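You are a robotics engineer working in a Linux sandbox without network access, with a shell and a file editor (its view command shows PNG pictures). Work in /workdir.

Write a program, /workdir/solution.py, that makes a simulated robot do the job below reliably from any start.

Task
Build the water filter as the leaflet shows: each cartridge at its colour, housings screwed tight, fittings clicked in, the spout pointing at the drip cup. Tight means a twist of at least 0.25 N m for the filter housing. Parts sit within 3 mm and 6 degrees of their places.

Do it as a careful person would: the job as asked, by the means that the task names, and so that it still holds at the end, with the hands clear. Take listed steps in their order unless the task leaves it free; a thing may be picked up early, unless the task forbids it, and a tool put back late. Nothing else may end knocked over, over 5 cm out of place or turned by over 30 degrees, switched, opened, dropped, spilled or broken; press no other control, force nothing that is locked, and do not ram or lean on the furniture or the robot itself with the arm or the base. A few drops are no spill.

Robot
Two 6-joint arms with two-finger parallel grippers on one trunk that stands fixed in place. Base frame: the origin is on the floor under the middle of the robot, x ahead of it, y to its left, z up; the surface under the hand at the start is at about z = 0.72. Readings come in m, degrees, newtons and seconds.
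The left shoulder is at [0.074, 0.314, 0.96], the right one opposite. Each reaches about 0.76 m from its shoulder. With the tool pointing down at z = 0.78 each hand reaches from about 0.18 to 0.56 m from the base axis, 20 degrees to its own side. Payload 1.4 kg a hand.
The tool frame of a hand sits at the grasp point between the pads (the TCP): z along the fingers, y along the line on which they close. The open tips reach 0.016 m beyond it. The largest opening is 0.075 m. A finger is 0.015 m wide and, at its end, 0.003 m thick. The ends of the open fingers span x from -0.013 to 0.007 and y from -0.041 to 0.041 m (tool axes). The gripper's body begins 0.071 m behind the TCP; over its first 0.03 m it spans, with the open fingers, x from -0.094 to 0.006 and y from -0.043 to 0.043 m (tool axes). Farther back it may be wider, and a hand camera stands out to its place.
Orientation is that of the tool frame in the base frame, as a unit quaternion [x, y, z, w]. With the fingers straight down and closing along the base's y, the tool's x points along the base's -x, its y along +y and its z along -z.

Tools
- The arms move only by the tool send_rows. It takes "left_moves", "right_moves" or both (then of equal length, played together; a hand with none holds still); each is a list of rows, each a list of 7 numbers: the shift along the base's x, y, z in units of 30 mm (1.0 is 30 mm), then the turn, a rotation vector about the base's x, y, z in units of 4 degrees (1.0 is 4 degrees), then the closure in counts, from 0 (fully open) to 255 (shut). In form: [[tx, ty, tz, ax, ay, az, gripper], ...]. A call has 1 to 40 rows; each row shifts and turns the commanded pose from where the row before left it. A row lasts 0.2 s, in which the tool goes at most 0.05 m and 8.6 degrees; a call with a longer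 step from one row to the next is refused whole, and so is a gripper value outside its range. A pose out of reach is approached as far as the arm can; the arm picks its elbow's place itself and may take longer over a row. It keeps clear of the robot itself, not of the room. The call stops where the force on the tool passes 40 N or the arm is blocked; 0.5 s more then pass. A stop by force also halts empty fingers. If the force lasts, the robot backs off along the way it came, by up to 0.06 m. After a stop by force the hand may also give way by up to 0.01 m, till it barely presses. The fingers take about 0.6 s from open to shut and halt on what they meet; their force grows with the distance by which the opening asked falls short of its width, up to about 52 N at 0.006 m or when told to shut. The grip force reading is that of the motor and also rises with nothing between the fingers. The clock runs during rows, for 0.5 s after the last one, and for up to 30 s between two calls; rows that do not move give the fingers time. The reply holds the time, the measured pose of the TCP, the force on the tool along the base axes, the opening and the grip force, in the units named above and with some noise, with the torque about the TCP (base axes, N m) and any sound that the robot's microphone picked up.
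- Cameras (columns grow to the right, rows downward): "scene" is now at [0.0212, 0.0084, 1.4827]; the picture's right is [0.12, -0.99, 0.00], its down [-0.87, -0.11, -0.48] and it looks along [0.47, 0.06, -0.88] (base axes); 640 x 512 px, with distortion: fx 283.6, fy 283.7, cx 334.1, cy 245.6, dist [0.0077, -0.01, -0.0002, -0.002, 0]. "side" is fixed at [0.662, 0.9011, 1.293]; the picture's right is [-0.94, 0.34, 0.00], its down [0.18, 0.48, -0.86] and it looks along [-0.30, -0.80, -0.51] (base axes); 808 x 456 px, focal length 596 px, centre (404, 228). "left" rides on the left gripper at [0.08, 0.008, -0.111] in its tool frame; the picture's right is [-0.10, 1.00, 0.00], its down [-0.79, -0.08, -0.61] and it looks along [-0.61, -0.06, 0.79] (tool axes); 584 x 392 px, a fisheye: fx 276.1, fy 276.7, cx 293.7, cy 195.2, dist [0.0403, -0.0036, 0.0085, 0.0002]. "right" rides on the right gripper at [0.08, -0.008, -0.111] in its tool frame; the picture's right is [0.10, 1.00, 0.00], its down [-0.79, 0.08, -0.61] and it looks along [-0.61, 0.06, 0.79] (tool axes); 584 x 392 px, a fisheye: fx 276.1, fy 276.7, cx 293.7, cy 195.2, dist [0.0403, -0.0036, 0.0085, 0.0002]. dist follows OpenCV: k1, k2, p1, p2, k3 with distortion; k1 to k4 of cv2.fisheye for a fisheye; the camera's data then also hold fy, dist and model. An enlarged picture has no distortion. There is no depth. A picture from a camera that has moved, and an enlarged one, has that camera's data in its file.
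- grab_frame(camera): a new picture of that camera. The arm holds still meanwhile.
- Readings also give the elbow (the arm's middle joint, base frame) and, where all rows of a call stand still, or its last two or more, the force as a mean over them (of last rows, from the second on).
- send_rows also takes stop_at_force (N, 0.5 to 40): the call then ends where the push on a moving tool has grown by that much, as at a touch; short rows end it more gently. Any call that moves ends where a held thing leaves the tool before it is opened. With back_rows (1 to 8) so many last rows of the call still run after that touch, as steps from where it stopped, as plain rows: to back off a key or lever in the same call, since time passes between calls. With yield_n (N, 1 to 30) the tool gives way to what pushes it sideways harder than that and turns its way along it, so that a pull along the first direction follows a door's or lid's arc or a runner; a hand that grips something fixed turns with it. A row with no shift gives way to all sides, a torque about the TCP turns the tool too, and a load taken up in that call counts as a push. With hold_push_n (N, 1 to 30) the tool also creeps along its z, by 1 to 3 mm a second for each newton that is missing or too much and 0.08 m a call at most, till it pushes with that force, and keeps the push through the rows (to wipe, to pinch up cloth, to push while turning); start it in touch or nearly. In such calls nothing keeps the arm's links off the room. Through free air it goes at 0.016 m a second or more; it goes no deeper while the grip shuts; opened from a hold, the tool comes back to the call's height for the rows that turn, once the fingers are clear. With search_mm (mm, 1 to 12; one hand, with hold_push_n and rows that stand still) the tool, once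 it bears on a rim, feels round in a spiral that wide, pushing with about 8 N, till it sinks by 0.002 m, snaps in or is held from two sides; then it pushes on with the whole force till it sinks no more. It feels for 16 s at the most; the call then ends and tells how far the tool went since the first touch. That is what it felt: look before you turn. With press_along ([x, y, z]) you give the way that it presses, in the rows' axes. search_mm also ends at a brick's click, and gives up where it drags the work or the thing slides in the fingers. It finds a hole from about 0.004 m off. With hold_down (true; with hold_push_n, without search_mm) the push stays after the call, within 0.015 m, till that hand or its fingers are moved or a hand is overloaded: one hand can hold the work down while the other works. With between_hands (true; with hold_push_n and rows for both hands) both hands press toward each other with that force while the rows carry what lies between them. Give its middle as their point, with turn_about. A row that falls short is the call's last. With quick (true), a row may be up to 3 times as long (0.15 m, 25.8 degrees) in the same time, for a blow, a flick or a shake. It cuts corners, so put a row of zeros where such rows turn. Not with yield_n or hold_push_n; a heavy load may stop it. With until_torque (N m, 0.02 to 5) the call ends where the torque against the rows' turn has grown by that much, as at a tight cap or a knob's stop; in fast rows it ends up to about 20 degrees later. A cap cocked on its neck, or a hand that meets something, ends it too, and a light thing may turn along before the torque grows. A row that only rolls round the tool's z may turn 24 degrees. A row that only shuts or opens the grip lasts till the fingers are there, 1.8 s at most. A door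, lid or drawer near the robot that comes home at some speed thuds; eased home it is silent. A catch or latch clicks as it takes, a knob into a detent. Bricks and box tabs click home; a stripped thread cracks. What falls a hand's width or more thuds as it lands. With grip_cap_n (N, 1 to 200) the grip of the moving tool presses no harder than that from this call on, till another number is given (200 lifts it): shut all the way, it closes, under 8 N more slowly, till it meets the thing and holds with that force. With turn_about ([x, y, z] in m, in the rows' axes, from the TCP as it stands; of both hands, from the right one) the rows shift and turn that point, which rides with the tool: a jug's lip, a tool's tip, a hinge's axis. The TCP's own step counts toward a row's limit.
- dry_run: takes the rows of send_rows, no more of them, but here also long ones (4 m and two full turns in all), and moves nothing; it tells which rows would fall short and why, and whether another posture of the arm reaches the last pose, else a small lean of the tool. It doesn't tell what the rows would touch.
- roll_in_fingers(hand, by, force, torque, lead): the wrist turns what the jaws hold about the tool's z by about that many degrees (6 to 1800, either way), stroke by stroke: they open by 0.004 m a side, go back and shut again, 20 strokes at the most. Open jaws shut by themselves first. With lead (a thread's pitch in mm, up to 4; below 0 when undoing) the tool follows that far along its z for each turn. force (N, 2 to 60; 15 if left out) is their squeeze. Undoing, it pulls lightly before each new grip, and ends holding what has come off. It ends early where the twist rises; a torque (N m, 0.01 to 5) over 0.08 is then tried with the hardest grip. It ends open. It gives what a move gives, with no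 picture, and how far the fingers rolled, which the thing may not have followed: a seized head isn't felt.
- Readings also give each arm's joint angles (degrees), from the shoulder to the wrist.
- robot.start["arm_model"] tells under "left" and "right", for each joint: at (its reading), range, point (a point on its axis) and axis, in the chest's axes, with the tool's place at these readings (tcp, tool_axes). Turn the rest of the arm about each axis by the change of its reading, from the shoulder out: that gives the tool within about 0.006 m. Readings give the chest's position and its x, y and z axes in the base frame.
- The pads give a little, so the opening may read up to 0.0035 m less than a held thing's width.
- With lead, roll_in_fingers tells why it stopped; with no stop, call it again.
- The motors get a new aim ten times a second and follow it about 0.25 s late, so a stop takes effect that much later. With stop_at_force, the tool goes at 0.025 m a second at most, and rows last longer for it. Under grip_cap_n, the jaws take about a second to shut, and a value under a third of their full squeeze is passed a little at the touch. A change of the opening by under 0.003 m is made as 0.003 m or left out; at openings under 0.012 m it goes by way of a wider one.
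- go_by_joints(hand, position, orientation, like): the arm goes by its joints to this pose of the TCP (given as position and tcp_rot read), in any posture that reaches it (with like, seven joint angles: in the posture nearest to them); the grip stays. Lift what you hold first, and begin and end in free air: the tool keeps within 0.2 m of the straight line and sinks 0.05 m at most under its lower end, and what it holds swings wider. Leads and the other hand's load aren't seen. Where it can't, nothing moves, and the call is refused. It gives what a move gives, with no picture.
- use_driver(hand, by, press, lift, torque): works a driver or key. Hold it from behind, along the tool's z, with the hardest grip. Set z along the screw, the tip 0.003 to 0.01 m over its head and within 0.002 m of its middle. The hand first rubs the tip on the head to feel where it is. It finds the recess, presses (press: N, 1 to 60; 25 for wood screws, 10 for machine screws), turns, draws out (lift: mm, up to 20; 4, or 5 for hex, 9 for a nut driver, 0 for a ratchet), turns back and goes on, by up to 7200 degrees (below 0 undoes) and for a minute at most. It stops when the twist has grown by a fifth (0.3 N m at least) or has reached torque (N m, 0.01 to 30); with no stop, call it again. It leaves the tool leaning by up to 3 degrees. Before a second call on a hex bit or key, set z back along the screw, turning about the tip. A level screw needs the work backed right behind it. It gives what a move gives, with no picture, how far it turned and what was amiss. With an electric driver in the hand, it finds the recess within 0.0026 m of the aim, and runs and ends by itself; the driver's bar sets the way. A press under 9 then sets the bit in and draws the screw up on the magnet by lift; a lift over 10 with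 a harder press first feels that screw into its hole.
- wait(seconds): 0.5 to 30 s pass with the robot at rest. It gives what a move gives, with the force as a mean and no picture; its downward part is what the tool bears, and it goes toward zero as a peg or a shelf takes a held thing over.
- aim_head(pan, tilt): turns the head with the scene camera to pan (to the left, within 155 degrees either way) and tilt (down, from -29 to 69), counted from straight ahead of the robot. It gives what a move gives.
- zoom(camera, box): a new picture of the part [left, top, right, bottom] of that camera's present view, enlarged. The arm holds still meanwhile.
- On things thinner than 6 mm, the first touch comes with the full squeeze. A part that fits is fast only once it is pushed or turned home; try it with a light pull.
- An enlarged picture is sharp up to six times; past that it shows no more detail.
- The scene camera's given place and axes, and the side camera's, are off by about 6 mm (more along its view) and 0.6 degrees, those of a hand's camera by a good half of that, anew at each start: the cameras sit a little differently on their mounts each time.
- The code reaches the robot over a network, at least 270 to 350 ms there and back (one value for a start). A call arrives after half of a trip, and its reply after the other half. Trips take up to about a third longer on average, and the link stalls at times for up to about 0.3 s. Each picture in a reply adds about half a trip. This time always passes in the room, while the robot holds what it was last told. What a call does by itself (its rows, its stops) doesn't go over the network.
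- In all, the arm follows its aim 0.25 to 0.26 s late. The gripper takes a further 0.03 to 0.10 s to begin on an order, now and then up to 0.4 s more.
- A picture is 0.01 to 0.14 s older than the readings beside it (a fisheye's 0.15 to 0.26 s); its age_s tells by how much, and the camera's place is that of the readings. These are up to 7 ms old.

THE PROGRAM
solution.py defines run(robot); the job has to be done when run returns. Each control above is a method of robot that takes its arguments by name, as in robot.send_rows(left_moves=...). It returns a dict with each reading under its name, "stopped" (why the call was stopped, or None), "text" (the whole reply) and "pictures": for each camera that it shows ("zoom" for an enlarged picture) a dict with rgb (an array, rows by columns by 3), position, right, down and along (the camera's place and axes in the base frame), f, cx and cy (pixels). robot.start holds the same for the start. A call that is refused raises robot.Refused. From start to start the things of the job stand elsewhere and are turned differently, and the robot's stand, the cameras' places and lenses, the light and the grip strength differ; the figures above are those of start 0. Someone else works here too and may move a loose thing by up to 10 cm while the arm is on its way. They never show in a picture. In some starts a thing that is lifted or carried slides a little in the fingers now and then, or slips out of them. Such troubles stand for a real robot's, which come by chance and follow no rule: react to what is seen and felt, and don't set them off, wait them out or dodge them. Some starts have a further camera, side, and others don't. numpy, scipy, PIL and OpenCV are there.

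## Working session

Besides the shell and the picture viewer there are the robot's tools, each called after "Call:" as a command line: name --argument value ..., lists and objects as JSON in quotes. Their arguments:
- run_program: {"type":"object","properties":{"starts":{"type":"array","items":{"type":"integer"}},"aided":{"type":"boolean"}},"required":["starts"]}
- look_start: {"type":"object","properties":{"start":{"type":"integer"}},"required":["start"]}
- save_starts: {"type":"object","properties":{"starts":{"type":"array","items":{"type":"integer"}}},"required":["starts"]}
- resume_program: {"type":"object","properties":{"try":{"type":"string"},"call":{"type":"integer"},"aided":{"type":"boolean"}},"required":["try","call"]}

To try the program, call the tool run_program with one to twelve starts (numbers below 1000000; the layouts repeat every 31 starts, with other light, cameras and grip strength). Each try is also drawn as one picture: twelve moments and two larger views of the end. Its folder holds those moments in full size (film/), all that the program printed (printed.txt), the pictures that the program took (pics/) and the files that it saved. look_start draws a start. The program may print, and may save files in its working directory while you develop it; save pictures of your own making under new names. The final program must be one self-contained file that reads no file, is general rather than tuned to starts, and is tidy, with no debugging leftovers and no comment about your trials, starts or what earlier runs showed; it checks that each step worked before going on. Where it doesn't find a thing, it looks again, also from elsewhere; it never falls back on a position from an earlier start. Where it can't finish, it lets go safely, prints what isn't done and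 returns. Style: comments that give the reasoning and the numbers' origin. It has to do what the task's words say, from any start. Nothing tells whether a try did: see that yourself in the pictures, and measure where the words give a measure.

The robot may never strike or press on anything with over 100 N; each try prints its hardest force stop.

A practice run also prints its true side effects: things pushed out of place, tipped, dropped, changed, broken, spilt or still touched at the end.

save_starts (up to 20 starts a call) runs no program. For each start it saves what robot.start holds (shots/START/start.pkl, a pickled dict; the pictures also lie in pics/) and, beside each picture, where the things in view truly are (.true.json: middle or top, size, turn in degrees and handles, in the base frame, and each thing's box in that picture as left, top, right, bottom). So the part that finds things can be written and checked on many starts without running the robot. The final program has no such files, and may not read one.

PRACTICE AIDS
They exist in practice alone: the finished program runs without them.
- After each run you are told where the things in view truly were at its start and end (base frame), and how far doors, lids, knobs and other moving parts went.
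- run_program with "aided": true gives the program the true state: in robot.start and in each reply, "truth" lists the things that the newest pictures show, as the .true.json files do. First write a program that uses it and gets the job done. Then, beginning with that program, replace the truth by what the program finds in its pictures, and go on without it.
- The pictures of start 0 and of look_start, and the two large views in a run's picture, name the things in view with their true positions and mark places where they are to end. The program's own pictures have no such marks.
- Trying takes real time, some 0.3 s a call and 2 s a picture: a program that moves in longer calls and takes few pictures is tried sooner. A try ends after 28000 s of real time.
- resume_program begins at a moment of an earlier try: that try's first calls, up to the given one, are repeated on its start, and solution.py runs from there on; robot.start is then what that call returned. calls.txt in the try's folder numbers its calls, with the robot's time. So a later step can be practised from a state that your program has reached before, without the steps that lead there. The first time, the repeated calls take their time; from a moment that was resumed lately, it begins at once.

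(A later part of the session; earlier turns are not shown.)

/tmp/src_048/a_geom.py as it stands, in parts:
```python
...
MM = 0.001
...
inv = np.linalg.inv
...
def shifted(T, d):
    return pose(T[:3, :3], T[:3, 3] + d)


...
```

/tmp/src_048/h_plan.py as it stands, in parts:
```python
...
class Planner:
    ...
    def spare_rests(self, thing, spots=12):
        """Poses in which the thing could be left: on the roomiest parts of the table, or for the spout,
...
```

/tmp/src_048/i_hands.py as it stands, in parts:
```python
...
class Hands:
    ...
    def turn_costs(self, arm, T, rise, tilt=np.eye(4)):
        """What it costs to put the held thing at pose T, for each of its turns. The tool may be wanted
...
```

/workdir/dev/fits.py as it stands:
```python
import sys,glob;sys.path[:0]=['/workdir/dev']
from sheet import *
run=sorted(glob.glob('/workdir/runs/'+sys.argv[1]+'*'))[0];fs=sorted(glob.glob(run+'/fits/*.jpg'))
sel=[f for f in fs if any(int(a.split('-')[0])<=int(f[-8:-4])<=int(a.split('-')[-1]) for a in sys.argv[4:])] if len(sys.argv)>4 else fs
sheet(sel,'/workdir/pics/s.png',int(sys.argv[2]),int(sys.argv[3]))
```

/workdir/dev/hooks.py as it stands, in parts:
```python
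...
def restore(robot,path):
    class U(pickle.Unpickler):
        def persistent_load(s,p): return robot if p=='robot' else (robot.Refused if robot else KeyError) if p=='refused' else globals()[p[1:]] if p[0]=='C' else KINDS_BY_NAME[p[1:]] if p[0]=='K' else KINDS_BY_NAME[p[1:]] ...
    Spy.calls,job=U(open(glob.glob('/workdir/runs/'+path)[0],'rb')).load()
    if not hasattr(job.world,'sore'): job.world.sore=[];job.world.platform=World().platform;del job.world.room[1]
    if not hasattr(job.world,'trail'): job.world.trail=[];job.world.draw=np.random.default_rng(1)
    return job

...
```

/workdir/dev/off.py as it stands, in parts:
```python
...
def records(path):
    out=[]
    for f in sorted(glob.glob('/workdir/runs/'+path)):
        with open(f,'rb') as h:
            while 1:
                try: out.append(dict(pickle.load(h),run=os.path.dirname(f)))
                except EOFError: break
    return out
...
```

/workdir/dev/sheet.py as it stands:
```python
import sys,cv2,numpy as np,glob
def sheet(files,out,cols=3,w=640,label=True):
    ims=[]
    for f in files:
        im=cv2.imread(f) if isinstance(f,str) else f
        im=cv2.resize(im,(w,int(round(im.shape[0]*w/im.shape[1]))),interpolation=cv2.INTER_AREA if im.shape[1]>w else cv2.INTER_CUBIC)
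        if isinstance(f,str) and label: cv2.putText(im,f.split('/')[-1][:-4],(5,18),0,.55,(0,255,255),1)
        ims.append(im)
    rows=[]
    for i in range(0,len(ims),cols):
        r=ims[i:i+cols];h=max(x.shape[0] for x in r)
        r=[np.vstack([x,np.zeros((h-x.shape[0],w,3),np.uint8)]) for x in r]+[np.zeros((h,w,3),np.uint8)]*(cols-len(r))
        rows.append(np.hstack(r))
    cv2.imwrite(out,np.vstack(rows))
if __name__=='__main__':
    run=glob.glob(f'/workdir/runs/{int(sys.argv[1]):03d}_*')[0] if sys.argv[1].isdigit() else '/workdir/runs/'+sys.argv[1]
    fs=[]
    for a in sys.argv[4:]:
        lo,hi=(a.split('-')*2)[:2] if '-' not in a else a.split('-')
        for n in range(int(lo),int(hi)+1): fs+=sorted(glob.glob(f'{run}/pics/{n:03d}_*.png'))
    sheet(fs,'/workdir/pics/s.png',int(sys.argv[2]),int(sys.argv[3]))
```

```bash
cd /workdir && cat src/h_plan.py
```

```text
from g_find import *

# ----------------------------------------------------------------------------------------------
# Choosing grips. Where no one grip serves both where a thing is and where it is to go, it is put
# down on the table on the way, turned or stood up, and taken anew by either hand.
# ----------------------------------------------------------------------------------------------
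EASY = 3.5      # a move that costs less needs no stop on the way
STOP = 1.5      # what a stop costs


def rise_for(thing, T, tcp):
    """How far the hand has to come down from above, for fingertips and thing to be clear at first."""
    top = apply(T, thing.shape.corners)[:, 2].max()
    return np.maximum(top + 25 * MM - tcp[..., 2, 3], 35 * MM)


def spout_stands(block, count):
    return block.T @ poses(spin(2, np.arange(count) * 2 * np.pi / count), Z * BLOCK_TOP * MM)


class Planner:
    def __init__(self, world, arms):
        self.world, self.arms = world, list(arms)
        self.draw = np.random.default_rng(2)
        self.whim = 0.0     # noise on the costs, so that a step that failed is tried another way

    def grip_costs(self, thing, T, rise=0.0, allowed=True, push=0.0, lenient=False):
        """For each arm and grip of a thing at pose T: what its best turn costs, and which turn that is.
        If the thing is to be pushed down, the soft wrist must not give so far that it counts as blocked."""
        kind, before = thing.kind, thing.T
        costs = np.full((len(self.arms), len(kind.grips), len(kind.turns)), np.inf)
        thing.T = T
        for arm, row, mask in zip(self.arms, costs, np.broadcast_to(allowed, costs.shape[:2])):
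            grips = [grip for grip, wanted in zip(kind.grips, mask) if wanted]
            if grips:
                tcp = (T @ kind.turns @ np.array([grip.T for grip in grips])[:, None]).reshape(-1, 4, 4)
                opening = np.repeat([min(grip.width + SPARE, OPEN) for grip in grips], len(kind.turns))
                cost = self.world.stance_costs(arm, tcp, opening, np.maximum(rise_for(thing, T, tcp), rise), lenient)
                for k in np.flatnonzero(np.isfinite(cost)) if push else ():
                    cost[k] += (norm(arm.lead_for(arm.joints_for(tcp[k]), push * DOWN, T[:3, 3])) / (22 * DEG)) ** 4
                row[mask] = cost.reshape(len(grips), -1)
        thing.T = before
        costs += self.whim * self.draw.random(costs.shape)
        return costs.min(2), costs.argmin(2)

    def taking_costs(self, thing, rise=0.0, push=0.0):
        """The same for a thing where it is. If it is hemmed in, the margins are given up."""
        for lenient in (False, True):
            costs, turns = self.grip_costs(thing, thing.T, rise, push=push, lenient=lenient)
            if np.isfinite(costs).any():
                break
        return costs, turns

    def final_costs(self, thing, goal, rise, allowed=True):
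        suits = np.array([grip.cost for grip in thing.kind.grips])
        push = 25 * (thing.kind in FITTINGS)
        return self.grip_costs(thing, goal, rise, allowed & np.isfinite(suits), push)[0] + suits

    def gap(self, thing, other, rise=0.0):
        """The gap between a thing, raised by so much, and another."""
        return self.world.distances(apply(other.T, other.shape.skin[:, :3]) - Z * rise, [thing]).min()

    def lies_on(self, other, thing):
        """Whether raising a thing would run it into another, or deeper if they are seen to overlap."""
        now, raised = self.gap(thing, other), min(self.gap(thing, other, rise) for rise in (8 * MM, 16 * MM))
        return raised < min(now, 0) - 1.5 * MM or raised < -4 * MM and other.centre[2] > thing.centre[2] + 4 * MM

    def hindrance(self, thing):
        """A loose thing that lies on this one or leaves no room for the fingers; None if none does."""
        others = [t for t in self.world.others(thing) if t.kind.grips and not t.holder and self.gap(thing, t) < 0.04]
        if others and np.isfinite(self.grip_costs(thing, thing.T)[0]).any():
            others = [t for t in others if self.lies_on(t, thing)]
        return min((t for t in others if np.isfinite(self.grip_costs(t, t.T)[0]).any()),
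                   key=lambda t: self.gap(thing, t), default=None)

    def easiest(self, thing, costs, turns):
        """The arm, grip and turn with the least cost. If there is none, the thing wants a closer look."""
        if not np.isfinite(costs.min()):
            thing.lost = True
            raise Trouble("no grip serves for the " + thing.kind.name)
        a, g = np.unravel_index(np.argmin(costs), costs.shape)
        note("PLAN", thing.kind.name, costs.min(), self.arms[a].hand, g, turns[a, g])
        return self.arms[a], thing.kind.grips[g], thing.kind.turns[turns[a, g]]

    def effort(self, thing, goal, rise):
        """A measure by which to take the easiest of several things first."""
        here = self.taking_costs(thing)[0]
        return min((here + self.final_costs(thing, goal, rise, np.isfinite(here))).min(), EASY + STOP + here.min())

    def spare_rests(self, thing, spots=12):
        """Poses in which the thing could be left: on the roomiest parts of the table, or for the spout,
        which can't stand, in its block."""
        if thing.kind is SPOUT:
            return list(spout_stands(self.world.of_kind(BLOCK)[0], 12))
        others = self.world.others(thing) + self.world.room[1:] + [self.world.platform]
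        grid = np.stack(np.meshgrid(np.arange(0.26, 0.55, 0.02), np.arange(-0.4, 0.45, 0.02), TABLE + 0.005), -1)
        grid = grid.reshape(-1, 3)
        room = self.world.distances(grid, others) + self.draw.random(len(grid)) * 0.01
        rests, level = [], TABLE + 2 * MM * (thing.kind is RING)    # fingertips may reach below a ring
        for _ in range(spots):
            spot = grid[np.argmax(room)] * [1, 1, 0] + Z * level
            room[np.linalg.norm(grid - spot, axis=1) < 0.075] = -1
            for rest in thing.kind.rests:
                ways = headings(thing.kind, rest)
                for R in spin(2, ways[::len(ways) // 8 or 1] + self.draw.random()):
                    T = pose(R, spot - R @ apply(rest, thing.shape.centre) * [1, 1, 0]) @ rest
                    if self.world.distances(apply(T, thing.shape.skin[:, :3]), others).min() > 12 * MM:
                        rests.append(T)
        return rests

    def next_move(self, thing, lift, goal, rise):
        """The first move of the cheapest way to the goal: arm, grip, turn, and where to put the thing."""
        here, turns = self.taking_costs(thing, lift)
        there = self.final_costs(thing, goal, rise)
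        first, target = here + there, goal
        if first.min() > EASY and np.isfinite(here).any() and np.isfinite(there).any():
            # The grips that serve at either end are enough for one stop; only two stops need them all.
            for allowed in (np.isfinite(here) | np.isfinite(there), True):
                rests = self.spare_rests(thing)
                costs = np.array([here] + [self.grip_costs(thing, T, allowed=allowed)[0] for T in rests] + [there])
                flat = costs.reshape(len(costs), -1)
                moves = np.array([(row + flat).min(1) for row in flat]) + STOP
                if thing.kind is SPOUT:     # it stays in its block, and is swivelled by a quarter turn at most
                    outlets = np.array([thing.T] + rests)[:, :3, 0]
                    moves[:-1, :-1][outlets @ outlets.T < -0.1] = np.inf
                total, after = dijkstra(np.where(np.isfinite(moves), moves, 0), indices=len(flat) - 1,
                                        return_predecessors=True)
                note("stops", thing.kind.name, len(rests), total[0], after[0], after[after[0]] if after[0] >= 0 else -1)
                if np.isfinite(total[0]):
                    first, target = here + costs[after[0]], (rests + [goal])[after[0] - 1]
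                    break
        note("target", target is goal, target[:3, 3], np.isfinite(here).sum(), np.isfinite(there).sum())
        return *self.easiest(thing, first, turns), target
```

```bash
cd /workdir && python3 dev/fits.py 048_start45 2 600 709 719 722 736; cat dev/off.py | head -60; ls runs/048_start45/ck | tail -3
```

```text
"offline: from off import *  -> names of solution.py; job=restore(None,'013_start0/ck_cal.pkl')"
import sys;sys.path[:0]=['/workdir/dev']
exec(compile(open('/workdir/solution.py').read(),'solution.py','exec'),globals())
from sheet import sheet
def note(*w):
    w=list(w)
    if len(w)>2 and isinstance(w[1],Fit):
        f=w[1];w[1:3]=['sup %.2f n %d sh %.2f'%(f.support,f.count,f.share),difference(f.T,w[2])/U6]
    print(*w)

import json
def records(path):
    out=[]
    for f in sorted(glob.glob('/workdir/runs/'+path)):
        with open(f,'rb') as h:
            while 1:
                try: out.append(dict(pickle.load(h),run=os.path.dirname(f)))
                except EOFError: break
    return out
_js={}
def view_of(r):
    if r['run'] not in _js: _js[r['run']]=[(f,json.load(open(f))) for f in glob.glob(r['run']+'/pics/*zoom.json')]
    f,j=min(_js[r['run']],key=lambda x:norm(np.subtract(x[1]['position'],r['key'][0]))*100+norm(np.subtract(x[1]['along'],r['key'][1]))*10+abs(x[1]['f']-r['key'][2])*.01)
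    v=View(dict(j,rgb=cv2.imread(f[:-4]+'png')[...,::-1].copy()),r['viewT']);v.free=np.kron(np.unpackbits(r['free'])[:292*292].reshape(292,292),np.ones((2,2),np.uint8))
    v.covers=[(KINDS_BY_NAME[k].shape,T,1.5*MM) for k,T in r['covers'] if k in KINDS_BY_NAME];return v
0664.pkl
0705.pkl
0727.pkl
```

View /workdir/pics/s.png

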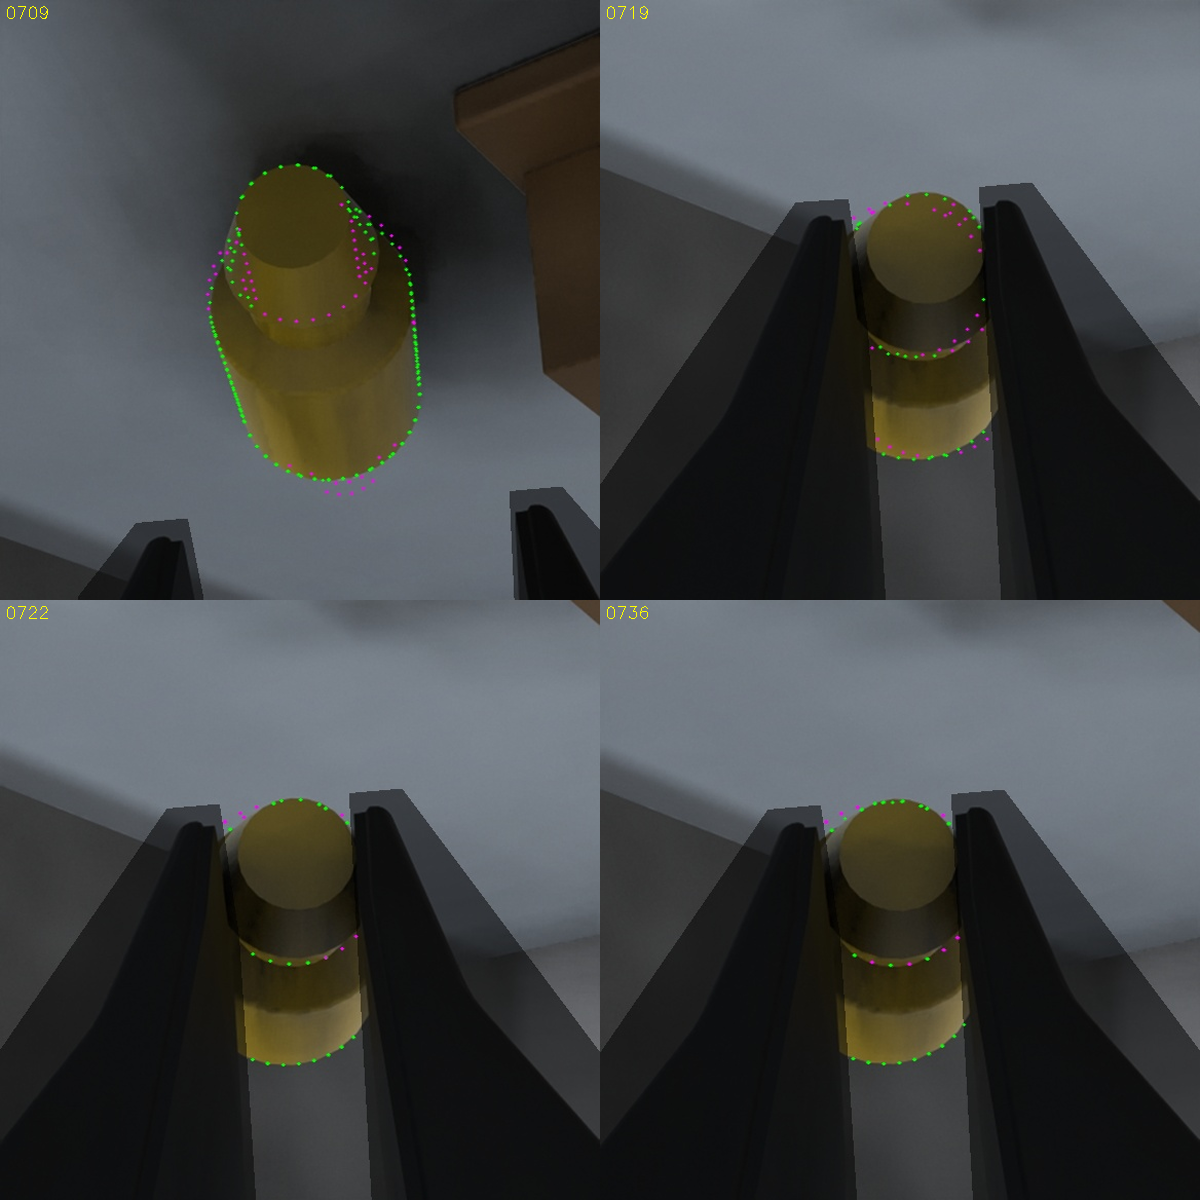

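```bash
cd /workdir && cat src/f_world.py
```

```text
from e_arm import *

# ----------------------------------------------------------------------------------------------
# What stands where, and ways for an arm that keep clear of it
# ----------------------------------------------------------------------------------------------
# The hand as balls (tool frame, mm): centre, radius, and the gap to other things at which it starts
# to feel cramped. Fingertips are placed by sight; the body's shape and place are known less well.
FINGER_BALLS = np.array([[x, y, z, r, margin] for z, xs, y, r, margin in (
    (14.5, (-5.5, 3.5), 1.5, 1.5, 2), (6, (-12, -4, 4), 2.2, 2.2, 2.5), (-6, (-22, -10, 3), 4, 4, 3),
    (-21, (-33, -16, 1), 7, 7, 4), (-38, (-48, -26, -4), 12, 12, 5), (-57, (-84, -58, -32, -6), 14, 14, 6))
    for x in xs])
BODY_BALLS = np.array([[x, y, -72, 17, 7] for x in (-80, -45, -10) for y in (-31, 0, 31)]
                      + [[-44, 0, z, 31, 9] for z in (-105, -135, -165)]
                      + [[-84, 0, -97, 18, 9], [5, 0, -127, 15, 8], [38, 0, -127, 14, 8], [83, -9, -124, 24, 8],
                         [83, 9, -124, 24, 8]])
# Balls of 40 mm on the links: the joint that carries each, and its place from there. The last is the
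# motor that stands out from the wrist.
LINK_BALLS = [(j, share * LINKS[j]) for j, shares in ((1, [0.6]), (2, [0, 0.25, 0.5, 0.75]), (3, [0, 0.6]))
              for share in shares] + [(3, LINKS[3] + Z * 0.066)]
RADII, MARGINS = np.r_[FINGER_BALLS, FINGER_BALLS, BODY_BALLS, [[0, 0, 0, 40, 12]] * len(LINK_BALLS)][:, 3:].T * MM
# Things that stand about loose are known from afar only, so the gripper's body keeps further off them.
BERTHS = MARGINS + np.repeat([0, 6 * MM, 0], [2 * len(FINGER_BALLS), len(BODY_BALLS), len(LINK_BALLS)])
FAR = 0.09      # gaps wider than this are all the same
LEVERS = np.array([0.45, 0.45, 0.4, 0.25, 0.2, 0.1])    # roughly how far a radian of each joint moves the hand


def balls(arm, q, opening):
    """The tool's poses and the centres of the arm's balls for a stack of motor angles."""
    T, places, frames = chain(arm.hand, q + arm.usual_slack)
    finger = FINGER_BALLS[:, :3] * MM + Y * np.broadcast_to(opening, len(q))[:, None, None] / 2
    body = np.broadcast_to(BODY_BALLS[:, :3] * MM, (len(q), len(BODY_BALLS), 3))
    hand = np.concatenate([finger, finger * [1, -1, 1], body], 1) @ T[:, :3, :3].transpose(0, 2, 1)
    links = np.stack([places[:, j] + frames[:, j] @ place for j, place in LINK_BALLS], 1)
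    return arm.foot @ T, apply(arm.foot, np.concatenate([hand + T[:, None, :3, 3], links], 1))


def joint_room(q):
    """How far the joints are from the ends of their ranges; negative if out of reach."""
    return np.nan_to_num(np.minimum(q - LOW, HIGH - q), nan=-1.0).min(-1)


class Thing:
    def __init__(self, kind, T, holder=None):
        self.kind, self.shape, self.T = kind, kind.shape, T
        self.holder = holder    # the thing that it rides on
        self.lost = False       # whether it has to be looked for

    @property
    def loose(self):
        return self.holder.loose if self.holder else self.kind not in (BASE, OBSTACLE)

    @property
    def centre(self):
        return apply(self.T, self.shape.centre)

    @property
    def corners(self):
        return apply(self.T, self.shape.corners)


def obstacle(low, high, T=np.eye(4)):
    """A plain box (m)."""
    shape = Shape()
    shape.box(np.divide(low, MM), np.divide(high, MM))
    thing = Thing(OBSTACLE, T)
    thing.shape = shape.close()
    return thing


def upward(T):
    """The way by which open fingers leave a thing: up, as far as the plane of their pads allows."""
    return unit(Z - T[..., :3, 1] * T[..., 2:3, 1])


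class World:
    def __init__(self):
        self.things = []
        self.screens = []       # parts of the room that can hide things
        self.sore = []          # arms and their postures in which the present step has gone wrong
        self.trail = []         # the postures by which the last route came, for it may be the only way back
        self.draw = np.random.default_rng(1)
        self.platform = obstacle((-0.1, -0.45, 0.79), (0.167, 0.45, 0.847))     # the robot's own
        # The table. Until the rest of the room has been seen, the arms keep over the tallest thing of
        # the job and well away from where walls and leaflet may be.
        self.room = [obstacle((-1, -1, 0), (2, 2, TABLE)), obstacle((0.1, -1, 0), (2, 2, 0.875)),
                     obstacle((-1, -1, 0), (2, -0.42, 2)),
                     obstacle((0, -1, 0), (1, 2, 1), pose(spin(1, 25 * DEG), [0.52, 0, TABLE]))]
        # Each arm waits folded up on its own side while the other works.
        self.idle = {hand: obstacle((0, 0.31 * -s - 0.08, 1.0), (0.33, 0.31 * -s + 0.08, 1.4))
                     for hand, s in SIDE.items()}

    def move(self, thing, T):
        """Gives a thing a new pose, along with what rides on it."""
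        change = T @ inv(thing.T)
        for other in self.things:
            if other.holder is thing:
                other.T = change @ other.T
        thing.T = T

    def of_kind(self, kind):
        return [thing for thing in self.things if thing.kind is kind]

    def others(self, thing):
        """Everything that may hide a thing or be in its way."""
        return [t for t in self.things + self.screens if t is not thing]

    def distances(self, points, things):
        flat = points.reshape(-1, 3)
        nearest = np.full(len(flat), FAR)
        x, y, z = np.ascontiguousarray(flat.T)
        for thing in things:
            corners = thing.corners
            low, high = corners.min(0) - FAR, corners.max(0) + FAR
            near = np.flatnonzero((z < high[2]) & (x > low[0]) & (x < high[0]) & (y > low[1]) & (y < high[1]))
            if len(near):
                nearest[near] = np.minimum(nearest[near], thing.shape.distance(apply(inv(thing.T), flat[near])))
        return nearest.reshape(points.shape[:-1])

    def ease(self, arm, q, opening):
        """Gaps round the arm and what it holds, in units of the gap that feels cramped: one row for
        each posture, one column for each ball."""
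        T, centres = balls(arm, q, opening)
        things = self.others(arm.held) + self.room + [self.idle[arm.hand]]
        ease = np.min([(self.distances(centres, group) - RADII) / cramped for group, cramped in (
            ([t for t in things if t.loose], BERTHS), ([t for t in things if not t.loose], MARGINS),
            ([self.platform], 15 * MM))], 0)      # the robot itself refuses to come much nearer than that
        if arm.held is None:
            return ease
        skin = arm.held.shape.skin
        skin = apply(arm.in_hand, skin[::len(skin) // 60 + 1, :3])
        load = self.distances(skin @ T[:, :3, :3].transpose(0, 2, 1) + T[:, None, :3, 3], things + [self.platform])
        return np.hstack([ease, load / (7 * MM)])

    def stance_costs(self, arm, T, opening, rise, lenient=False):
        """How awkward it is to bring the hand straight down by `rise` to each of a stack of poses. What
        was planned with a margin is checked leniently later, when things are measured a little off."""
        opening, rise = np.broadcast_to(opening, len(T)), np.broadcast_to(rise, len(T))
        q = np.stack([arm.joints_for(poses(T[:, :3, :3], T[:, :3, 3] + upward(T) * share * rise[:, None]))
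                      for share in (0, 0.5, 1)])
        room = joint_room(q).min(0)
        tilt = np.abs(T[:, 2, 1])       # of the line on which the fingers close
        least_room, least_tip, least_body = (0.1 * DEG, -1.4, -0.1) if lenient else (2.5 * DEG, 0, 0.3)
        cost = np.where((room > least_room) & (tilt < 0.66), np.exp(-np.abs(room) / (7 * DEG)) + tilt ** 2, np.inf)
        for posture in (posture for other, posture in self.sore if other is arm):
            cost += np.nan_to_num(0.8 * np.exp(-(np.linalg.norm(q[1] - posture, axis=1) / (25 * DEG)) ** 2))
        tips = np.r_[MARGINS < 3.5 * MM]
        for level, closing, weight in ((q[0], 0, 1), (q[2], 0, 0.3), (q[1], 0, 0.3), (q[0], SPARE - 2 * MM, 0)):
            live = np.flatnonzero(np.isfinite(cost))
            if len(live):
                ease = self.ease(arm, level[live], np.maximum(opening[live] - closing, 0))[:, :len(tips)]
                tip, body = ease[:, tips].min(1), ease[:, ~tips].min(1)
                fits = (tip > least_tip) & (body > least_body)
                cost[live[fits]] += weight * (np.exp(-tip[fits]) + 3 * np.exp(-body[fits]))
                cost[live[~fits]] = np.inf
        return cost

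    def route(self, arm, goal):
        """Joint angles that lead to the goal, one straight leg after another; None if none is found.

        The legs of a random road map are checked only when the shortest way wants them. Each round has
        more nodes, and lets the arm stay cramped for longer where it starts and ends."""
        draw, ends = self.draw, np.array([arm.q, goal])
        tight = self.ease(arm, ends, arm.opening).min(1)

        def gaps(q):
            """The ease of some postures, and what they need: a moving arm strays from its path."""
            away = np.linalg.norm((q[:, None] - ends) * LEVERS, axis=2)
            return self.ease(arm, q, arm.opening).min(1), np.minimum(1.6, (tight - 0.3 + away / leeway).min(1))

        def leg_cost(a, b):
            span = norm((b - a) * LEVERS)
            ease, needed = gaps(np.linspace(a, b, int(span / 0.012) + 3))
            return np.inf if np.any(ease < needed) else 0.1 + span * (1 + 20 * np.exp(-ease).mean())

        for count, leeway in ((20, 0.03), (60, 0.03), (60, 0.08), (150, 0.2)):
            raised = [arm.joints_for(shifted(T, Z * up - back * unit((T[:3, 3] - waist(arm.hand)) * [1, 1, 0])))
                      for T in map(arm.tcp_at, ends) for up in (0.04, 0.09, 0.15) for back in (0, 0.4 * up, up)]
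            ways_out = [*self.trail, *(q for end in ends if count > 20 for q in self.way_out(arm, end))]
            blend = ends[0] + draw.uniform(0, 1, (8 * count, 1)) * (ends[1] - ends[0])
            blend += draw.normal([0, -10, 0, 0, 0, 0], np.sqrt(count) * np.array([3, 4, 4, 4, 3, 3]), blend.shape) * DEG
            nodes = np.vstack([*ways_out, raised, blend])
            nodes = nodes[joint_room(nodes) > 2 * DEG]
            ease, needed = gaps(nodes)
            nodes = np.vstack([ends, nodes[ease > needed + 0.018 / leeway][:len(ways_out) + len(raised) + count]])
            costs = 0.1 + 1.8 * np.linalg.norm((nodes[:, None] - nodes) * LEVERS, axis=2)  # as in free air
            checked = np.zeros(costs.shape, bool)
            while True:
                usable = np.isfinite(costs) & (checked | (checked.sum() < 800))
                total, before = dijkstra(np.where(usable, costs, 0), indices=1, return_predecessors=True)
                if not np.isfinite(total[0]):
                    break
                path = [0]
                while path[-1] != 1:
                    path.append(before[path[-1]])
                fresh = [leg for leg in zip(path, path[1:]) if not checked[leg]]
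                if not fresh:
                    self.trail = nodes[path[:-1]]
                    return nodes[path[1:]]
                for a, b in fresh:
                    checked[a, b] = checked[b, a] = True
                    costs[a, b] = costs[b, a] = leg_cost(nodes[a], nodes[b])
        return None

    def way_out(self, arm, q):
        """Postures that lead from a cramped one to a roomy one: each the best of many steps from the last."""
        for _ in range(8):
            steps = q + unit(self.draw.normal(size=(120, 6))) * self.draw.uniform(0.015, 0.05, (120, 1)) / LEVERS
            steps = steps[joint_room(steps) > 2 * DEG]
            if not len(steps):
                return
            cramp = sum(np.exp(-2 * self.ease(arm, part, arm.opening)).max(1) for part in ((q + steps) / 2, steps))
            q = steps[np.argmin(cramp)]
            yield q
```

```bash
cd /workdir && cat > dev/x45.py <<'E'
from off import *
np.set_printoptions(precision=2,suppress=True,linewidth=150)
job=restore(None,'048_start45/ck/0727.pkl')
arm=job.active;thing=arm.held
print(arm.hand,thing.kind.name,arm.in_hand[:3,3]/MM,arm.in_hand[:3,2])
g=thing.kind.grips[40];G=inv(g.T);print('planned',G[:3,3]/MM,G[:3,2])
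rests=job.planner.spare_rests(thing)
for up in (0,2,4,6,8,10):
    c=np.array([job.turn_costs(arm,shifted(T,Z*up*MM),35*MM).min() for T in rests]);print(up,np.isfinite(c).sum(),len(c),c.min())
for r in records('048_start45/fits.pkl'):
    if r.get('call') in (709,719): print({k:(v if np.size(v)<5 else '..') for k,v in r.items() if k not in('free','covers','key')})
E
cd dev && python3 x45.py; grep -n "NIPPLE" -A6 ../src/d_shapes.py | head -60
```

```text
left inlet nipple [-16.82  -2.44  24.73] [ 0.74  0.1  -0.67]
planned [-26.78   0.    32.21] [ 0.77  0.   -0.64]
0 0 132 inf
2 0 132 inf
4 0 132 inf
6 0 132 inf
8 0 132 inf
10 0 132 inf
{'call': 709, 'kind': 'inlet nipple', 'viewT': '..', 'f': 1612.3, 'T0': '..', 'cov': '..', 'T': '..', 'sup': 0.7889908256880734, 'who': '<genexpr>', 'run': '/workdir/runs/048_start45'}
{'call': 709, 'kind': 'inlet nipple', 'viewT': '..', 'f': 1612.3, 'T0': '..', 'cov': '..', 'T': '..', 'sup': 0.69, 'who': '<genexpr>', 'run': '/workdir/runs/048_start45'}
{'call': 719, 'kind': 'inlet nipple', 'viewT': '..', 'f': 1618.3, 'T0': '..', 'cov': '..', 'T': '..', 'sup': 0.6923076923076923, 'who': 'see_held', 'run': '/workdir/runs/048_start45'}
{'call': 719, 'kind': 'inlet nipple', 'viewT': '..', 'f': 1618.3, 'T0': '..', 'cov': '..', 'T': '..', 'sup': 0.2903225806451613, 'who': 'see_held', 'run': '/workdir/runs/048_start45'}
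264:    return [T] + [T @ pose(spin(1, np.pi), Z * 22.2 * MM)] * (kind in (KNOB, NIPPLE))
265-
266-
267-class Kind:
268-    """colour: that by which it is spotted; rests: the ways it can lie on the table; turns: how many
269-    turns about its z look alike; squeeze and weight in N."""
270-
--
302:NIPPLE = Kind("inlet nipple", nipple_shape(), BRASS, [lying(10)], ROUND,
303-              side_grips([15], 20, TIP, 20) + side_grips([-9], 10, TIP) + side_grips([33], 13, TIP)
304-              + end_grips(-STEM, 38), 45)
305-# Taken from the side of its outlet, the spout hides its own stem from the camera: a last resort.
306-SPOUT = Kind("spout", spout_shape(), None, [], 1,
307-             [Grip((0, 0, z), 9.8, lean, bearing, PAD, cost + abs(np.sin(bearing * DEG)) / 2 + 1.5 * (bearing == 180))
308-              for z, cost in ((50, 0), (75, 0.1), (92, 0.6)) for lean in range(-20, 71, 10)
--
310:FITTINGS = (KNOB, NIPPLE, SPOUT)
```

```bash
cd /workdir && ./n 048_start46 762 907 'land|down' | cut -c1-110 | head -150
```

```text
#762 held 1.00 n 114 [-0.4 -0.3 -0.1 0.3 0.1 0]
#764 held 0.94 n 111 [0 -3.4 3.9 1.4 -0.2 -0.7]
#765 base 0.92 n 246 [-3.6 -2 -3.9 -0.1 0.4 0.3]
#769 held 1.02 n 111 [-0.1 -0.1 0 -0.2 0.1 -0.1]
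#770 base 0.87 n 235 [0.3 0.2 0.3 0 -0.1 0]
#771 at [5 -4.2 20.1] [-1.3 1] [-4.1 -2.9 0.5]
#772 at [4.2 -2.5 19.9] [-2.1 1.6] [-1.1 -0.3 1.5]
#774 held 1.03 n 111 [0 -0.7 0.6 -0.3 0 0]
#775 base 0.90 n 239 [-0.3 0 -0.4 0 0 0]
#778 held 0.99 n 111 [0 -0.3 0.3 0 0 0.1]
#779 base 0.88 n 239 [-0.2 0.5 0.3 0 0 0.1]
#780 at [4.9 -4.6 19.2] [-1.3 0.9] [2 1.8 2.4]
#781 at [3.8 -2.8 19.4] [-1.9 1.6] [6.7 4 1.8]
#783 held 1.01 n 112 [-0.1 -3.1 3.2 0.5 0 -0.3]
#784 base 0.89 n 239 [0 -0.3 0.1 0 0 0]
#786 held 1.01 n 111 [0 0.2 -0.3 0 0.1 0.1]
#787 base 0.83 n 243 [0.5 -0.4 0 0 0 -0.1]
#788 at [6 -3.7 20.7] [-1.5 0.9] [4.9 2.4 2.3]
#789 at [5.2 -2.5 20.3] [-2 1.3] [0.9 0.2 3.9]
#790 TROUBLE advance it does not go in
#791 held 0.96 n 111 [0 -0.8 0.7 -0.5 0 0]
#795 held 1.04 n 111 [0.1 0.1 -0.2 -0.1 -0.1 0]
#796 block 0.99 n 161 [0.7 -1.9 0 -0.1 0.1 0]
#799 held 0.89 n 111 [0.1 0 -0.2 0 0.2 0]
#800 block 0.98 n 180 [-0.2 0.4 0.1 0 0 0]
#801 at [7.3 1.2 19.5] [-1.4 0] [-0.9 -1 6.4]
#802 at [8.8 1 19.4] [-2.6 -0.4] [0.1 0.3 4.3]
#804 held 0.93 n 112 [-0.4 0 0.2 -0.1 0.5 -0.1]
#805 block 0.99 n 179 [2 0.1 -0.2 0 0 0]
#807 held 0.93 n 112 [-0.2 0 0.2 0 0.1 0.1]
#808 block 0.98 n 179 [0.2 -0.9 0.2 0 0 -0.1]
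#809 at [7.3 0.6 18.5] [-1.5 0] [-0.8 -0.1 4.1]
#810 at [7.7 0.8 18.7] [-2.5 -0.3] [-0.5 0.7 1.5]
#812 held 0.93 n 112 [-0.5 0 0.3 0 0.2 0.1]
#813 block 0.98 n 182 [1.6 1.5 -0.1 0 0 0.1]
#815 held 0.96 n 112 [-0.1 0 0.2 0 -0.1 0.1]
#816 block 0.98 n 175 [0.1 -0.5 0 0 0 -0.1]
#817 at [8 0.9 18.1] [-1.6 -0.1] [-2.6 0 4.1]
#818 at [8.5 0.8 18.2] [-2.6 -0.2] [0.1 -1.1 3.3]
#819 TROUBLE advance it does not go in
#820 held 0.95 n 112 [-0.3 0 0.2 0 0.1 0]
#823 held 1.02 n 112 [0 0 -0.2 -0.1 0 0]
#824 block 0.90 n 189 [1.4 -1.5 0 -0.2 0 0]
#826 held 1.02 n 112 [0 -0.1 0 0 0 0]
#827 block 0.94 n 187 [0.7 0.3 0 0 0 0.1]
#828 at [0.3 2.8 17.8] [-0.1 -0.7] [-2.7 -0.2 4.3]
#829 at [0.1 2.6 17.9] [-0.3 -1.2] [-1.5 0.2 4.5]
#830 at [0.2 2.7 17.9] [-0.3 -1.8] [1 1.7 4.4]
#831 at [0.3 2.1 17.9] [-0.4 -2] [1.5 0.8 3.5]
#833 held 1.00 n 114 [0 0.2 0.1 0.2 0 0]
#834 block 0.90 n 188 [0.6 0 0.1 0.1 -0.1 -0.1]
#838 held 1.01 n 113 [0 0 0 -0.1 0 0]
#839 block 0.93 n 187 [-0.6 -0.1 0 -0.1 0.1 0]
#840 at [0.9 4.2 17.8] [-0.4 -0.8] [5 2.3 4.9]
#841 at [1 3.4 18] [-0.6 -1.6] [2.1 0.8 3.4]
#842 at [0.1 2.7 17.9] [-0.7 -1.9] [3.4 1.3 4.9]
#843 at [0.3 1.5 17.6] [-0.6 -2.3] [1.6 1.1 3.5]
#845 held 0.97 n 113 [0 0 0 0 0 0]
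#846 block 0.94 n 188 [0.5 -0.7 0 0.1 0 -0.1]
#848 held 1.05 n 113 [0 0 0 -0.1 0 0]
#849 block 0.94 n 187 [-0.3 -0.3 -0.1 0 0 0]
#850 at [1.4 5.2 18.1] [-0.2 -1.2] [4 1.8 5.5]
#851 at [1.7 4 18.1] [-0.7 -1.8] [-1.4 -0.5 3.6]
#852 at [0.8 2.4 18.2] [-1 -2.6] [-1.9 -1.4 2.1]
#853 TROUBLE advance it does not go in
#854 held 0.96 n 113 [0 0.3 0.3 0.3 0 0]
#857 held 0.98 n 113 [-0.1 -0.2 0.1 0 -0.1 0.1]
#858 block 0.91 n 172 [1.3 2.8 0.6 0.7 0.1 0]
#860 held 0.90 n 113 [-0.3 -0.2 0.3 -0.1 0.2 0]
#861 block 0.91 n 134 [0.9 -0.2 -0.7 -0.3 -0.2 -0.1]
#862 at [7 -3.6 18.2] [-1.4 0.6] [-0.9 -0.5 4.4]
#863 at [7.1 -3.1 18.4] [-2.2 1.3] [-2.1 -0.2 2.8]
#865 held 0.79 n 113 [0.1 -0.1 0 -0.1 -0.1 0]
#866 block 0.89 n 133 [1 0.6 0.2 0 0 0]
#868 held 0.91 n 113 [-0.2 0 0.2 0.1 0.2 0]
#869 block 0.90 n 133 [0.3 -0.4 -0.4 0 0 -0.1]
#870 at [-0.2 -0.6 8.8] [-0.1 0.1] [-2.3 -0.1 -0.9]
#871 held 0.86 n 93 [-0.1 -0.2 0.1 0 0 0]
#871 at [-0.3 -0.7 8.9] [-0.1 0.1] [-2.3 -0.1 -0.9]
#872 at [-0.2 -0.7 0.9] [0 0] [2 0.2 -0.7]
#874 target True [0.4 0 0.8] 34 38
#874 PLAN spout 1.99 right 194 0
#878 block 0.91 n 92 [2.5 0.8 -0.9 0.1 0 0]
#878 loose 0.89 n 176 [-0.3 0 0.1 -0.3 -0.5 -0.9] 1.0 []
#882 grip 8.7 48.0 [1 -0.6 0.7 -0.2 -0.4 0]
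#884 held 0.96 n 100 [0.2 -1.4 0.6 -0.8 0.2 0.2]
#887 held 1.11 n 105 [0.1 1.7 -0.8 -2.4 0.6 -0.5]
#888 base 0.94 n 158 [-0.2 0 -0.5 0.1 0 0.1]
#892 held 1.15 n 101 [0.1 -0.5 -0.2 -2.6 -0.1 1.4]
#893 base 0.89 n 133 [0.8 -0.4 0.1 -0.1 -0.1 -0.1]
#894 at [4.7 -3.6 16] [-1.2 1.3] [1 -0.1 0.2]
#895 at [-1.4 0.4 11.8] [-0.8 1.5] [1.2 1.6 0]
#896 held 1.10 n 90 [0.4 1.8 0.1 1 -0.2 0]
#896 at [0.4 0.2 11.9] [-1.8 1.6] [1.2 1.6 0]
#897 at [-0.8 0 11.2] [-0.7 1.3] [1.4 2.5 -0.2]
#898 held 1.11 n 89 [0 1.4 0 0.9 0.1 0]
#898 at [0.6 0.1 11.2] [-1.6 1.1] [1.4 2.5 -0.2]
#899 at [1.5 -0.5 1.8] [-0.5 0.6] [-6.3 -3.1 1.7]
#900 push 8 [-0.1 0.3 7] False None
#901 push 14 [-0.4 -1.1 14.8] False None
#902 REPLY None [[-0.15, 0.43, -0.07]] {"right joints allow a turn about the tool's z of": [140.0, -90.0], 'he
#902 push 20 [-0.3 2.4 16.4] True None
#906 base 0.92 n 111 [-1 -0.5 -0.2 0.1 0.1 0.3]
#906 seated spout 1.01 160 [-0.2 0.5 -1.6] [3.2 -0.6] 2.19
#906 CHECKPOINT <lambda> cpu 167
#907 END cpu 167
```

```bash
cd /workdir && ./n 048_start46 748 764 'land|down' | cut -c1-110; python3 dev/fits.py 048_start46 3 420 762 769 770 786 823 857; grep -n "SPOUT_STEM" src/d_shapes.py; sed -n '/^def spout_shape/,/^$/p' src/d_shapes.py; sed -n 305,310p src/d_shapes.py
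```

```text
#748 push 20 [-0.4 0 -2.6] True stopped in row 9 (right hand): the arm was blocked
#752 base 0.70 n 57 [4.3 0.7 4.1 -0.1 -0.3 -0.7]
#752 seated knob 0.94 72 [-1.2 0.6 -3.5] [-2.4 1.9] 0.04
#752 CHECKPOINT install spout 45 cpu 157
#752 target True [0.4 0 0.8] 43 38
#752 PLAN spout 1.29 right 154 0
#756 block 0.90 n 104 [0.1 0.5 0.8 0.1 0.1 0]
#756 loose 0.97 n 184 [0 0 0.1 0 0.3 0.5] 1.0 []
#760 grip 8.4 46.0 [-0.8 -0.3 0.5 0.1 -0.1 0.1]
#762 held 1.00 n 114 [-0.4 -0.3 -0.1 0.3 0.1 0]
#764 held 0.94 n 111 [0 -3.4 3.9 1.4 -0.2 -0.7]
11:STEM, SPOUT_STEM, CAP_TOP, PIN_TOP, BLOCK_TOP, RACK_TOP = 14, 18.2, 105, 115, 23.1, 12
147:    stem(s, 6.15, SPOUT_STEM)
def spout_shape():
    """The outlet lies along x."""
    s = Shape(2)
    stem(s, 6.15, SPOUT_STEM)
    bend = [(28.4 - 28.4 * np.cos(a), 0, 85 + 28.4 * np.sin(a)) for a in np.linspace(0, np.pi, 13)]
    path = [(0, 0, 28)] + bend + [(56.8, 0, 70)]
    for p, q in zip(path, path[1:]):
        s.flank(p, q, 4.7, 4.7, ANY)
    s.rim(9.7, 22.6, (0.7, 0.7), (1, 0), ANY, ANY, (-1, 0))
    s.flank((0, 0, 1), (0, 0, 21), 9.7, 9.7, ANY)
    s.rim(9.7, 0, (0, -1), (1, 0), ANY, NONE, (-1, 1))
    s.drum(9.7, 0, 22.6, METAL)
    s.drum(4.7, 22.6, 88, METAL)
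    s.drum(4.7, 70, 88, METAL, at=(56.8, 0))
    for p in bend[1::2]:
        s.box(np.subtract(p, 3.5), np.add(p, 3.5), METAL)
    s.clarity = 0.85
    return s.close()

# Taken from the side of its outlet, the spout hides its own stem from the camera: a last resort.
SPOUT = Kind("spout", spout_shape(), None, [], 1,
             [Grip((0, 0, z), 9.8, lean, bearing, PAD, cost + abs(np.sin(bearing * DEG)) / 2 + 1.5 * (bearing == 180))
              for z, cost in ((50, 0), (75, 0.1), (92, 0.6)) for lean in range(-20, 71, 10)
              for bearing in (*range(-120, 121, 30), 180)], 50)
FITTINGS = (KNOB, NIPPLE, SPOUT)
```

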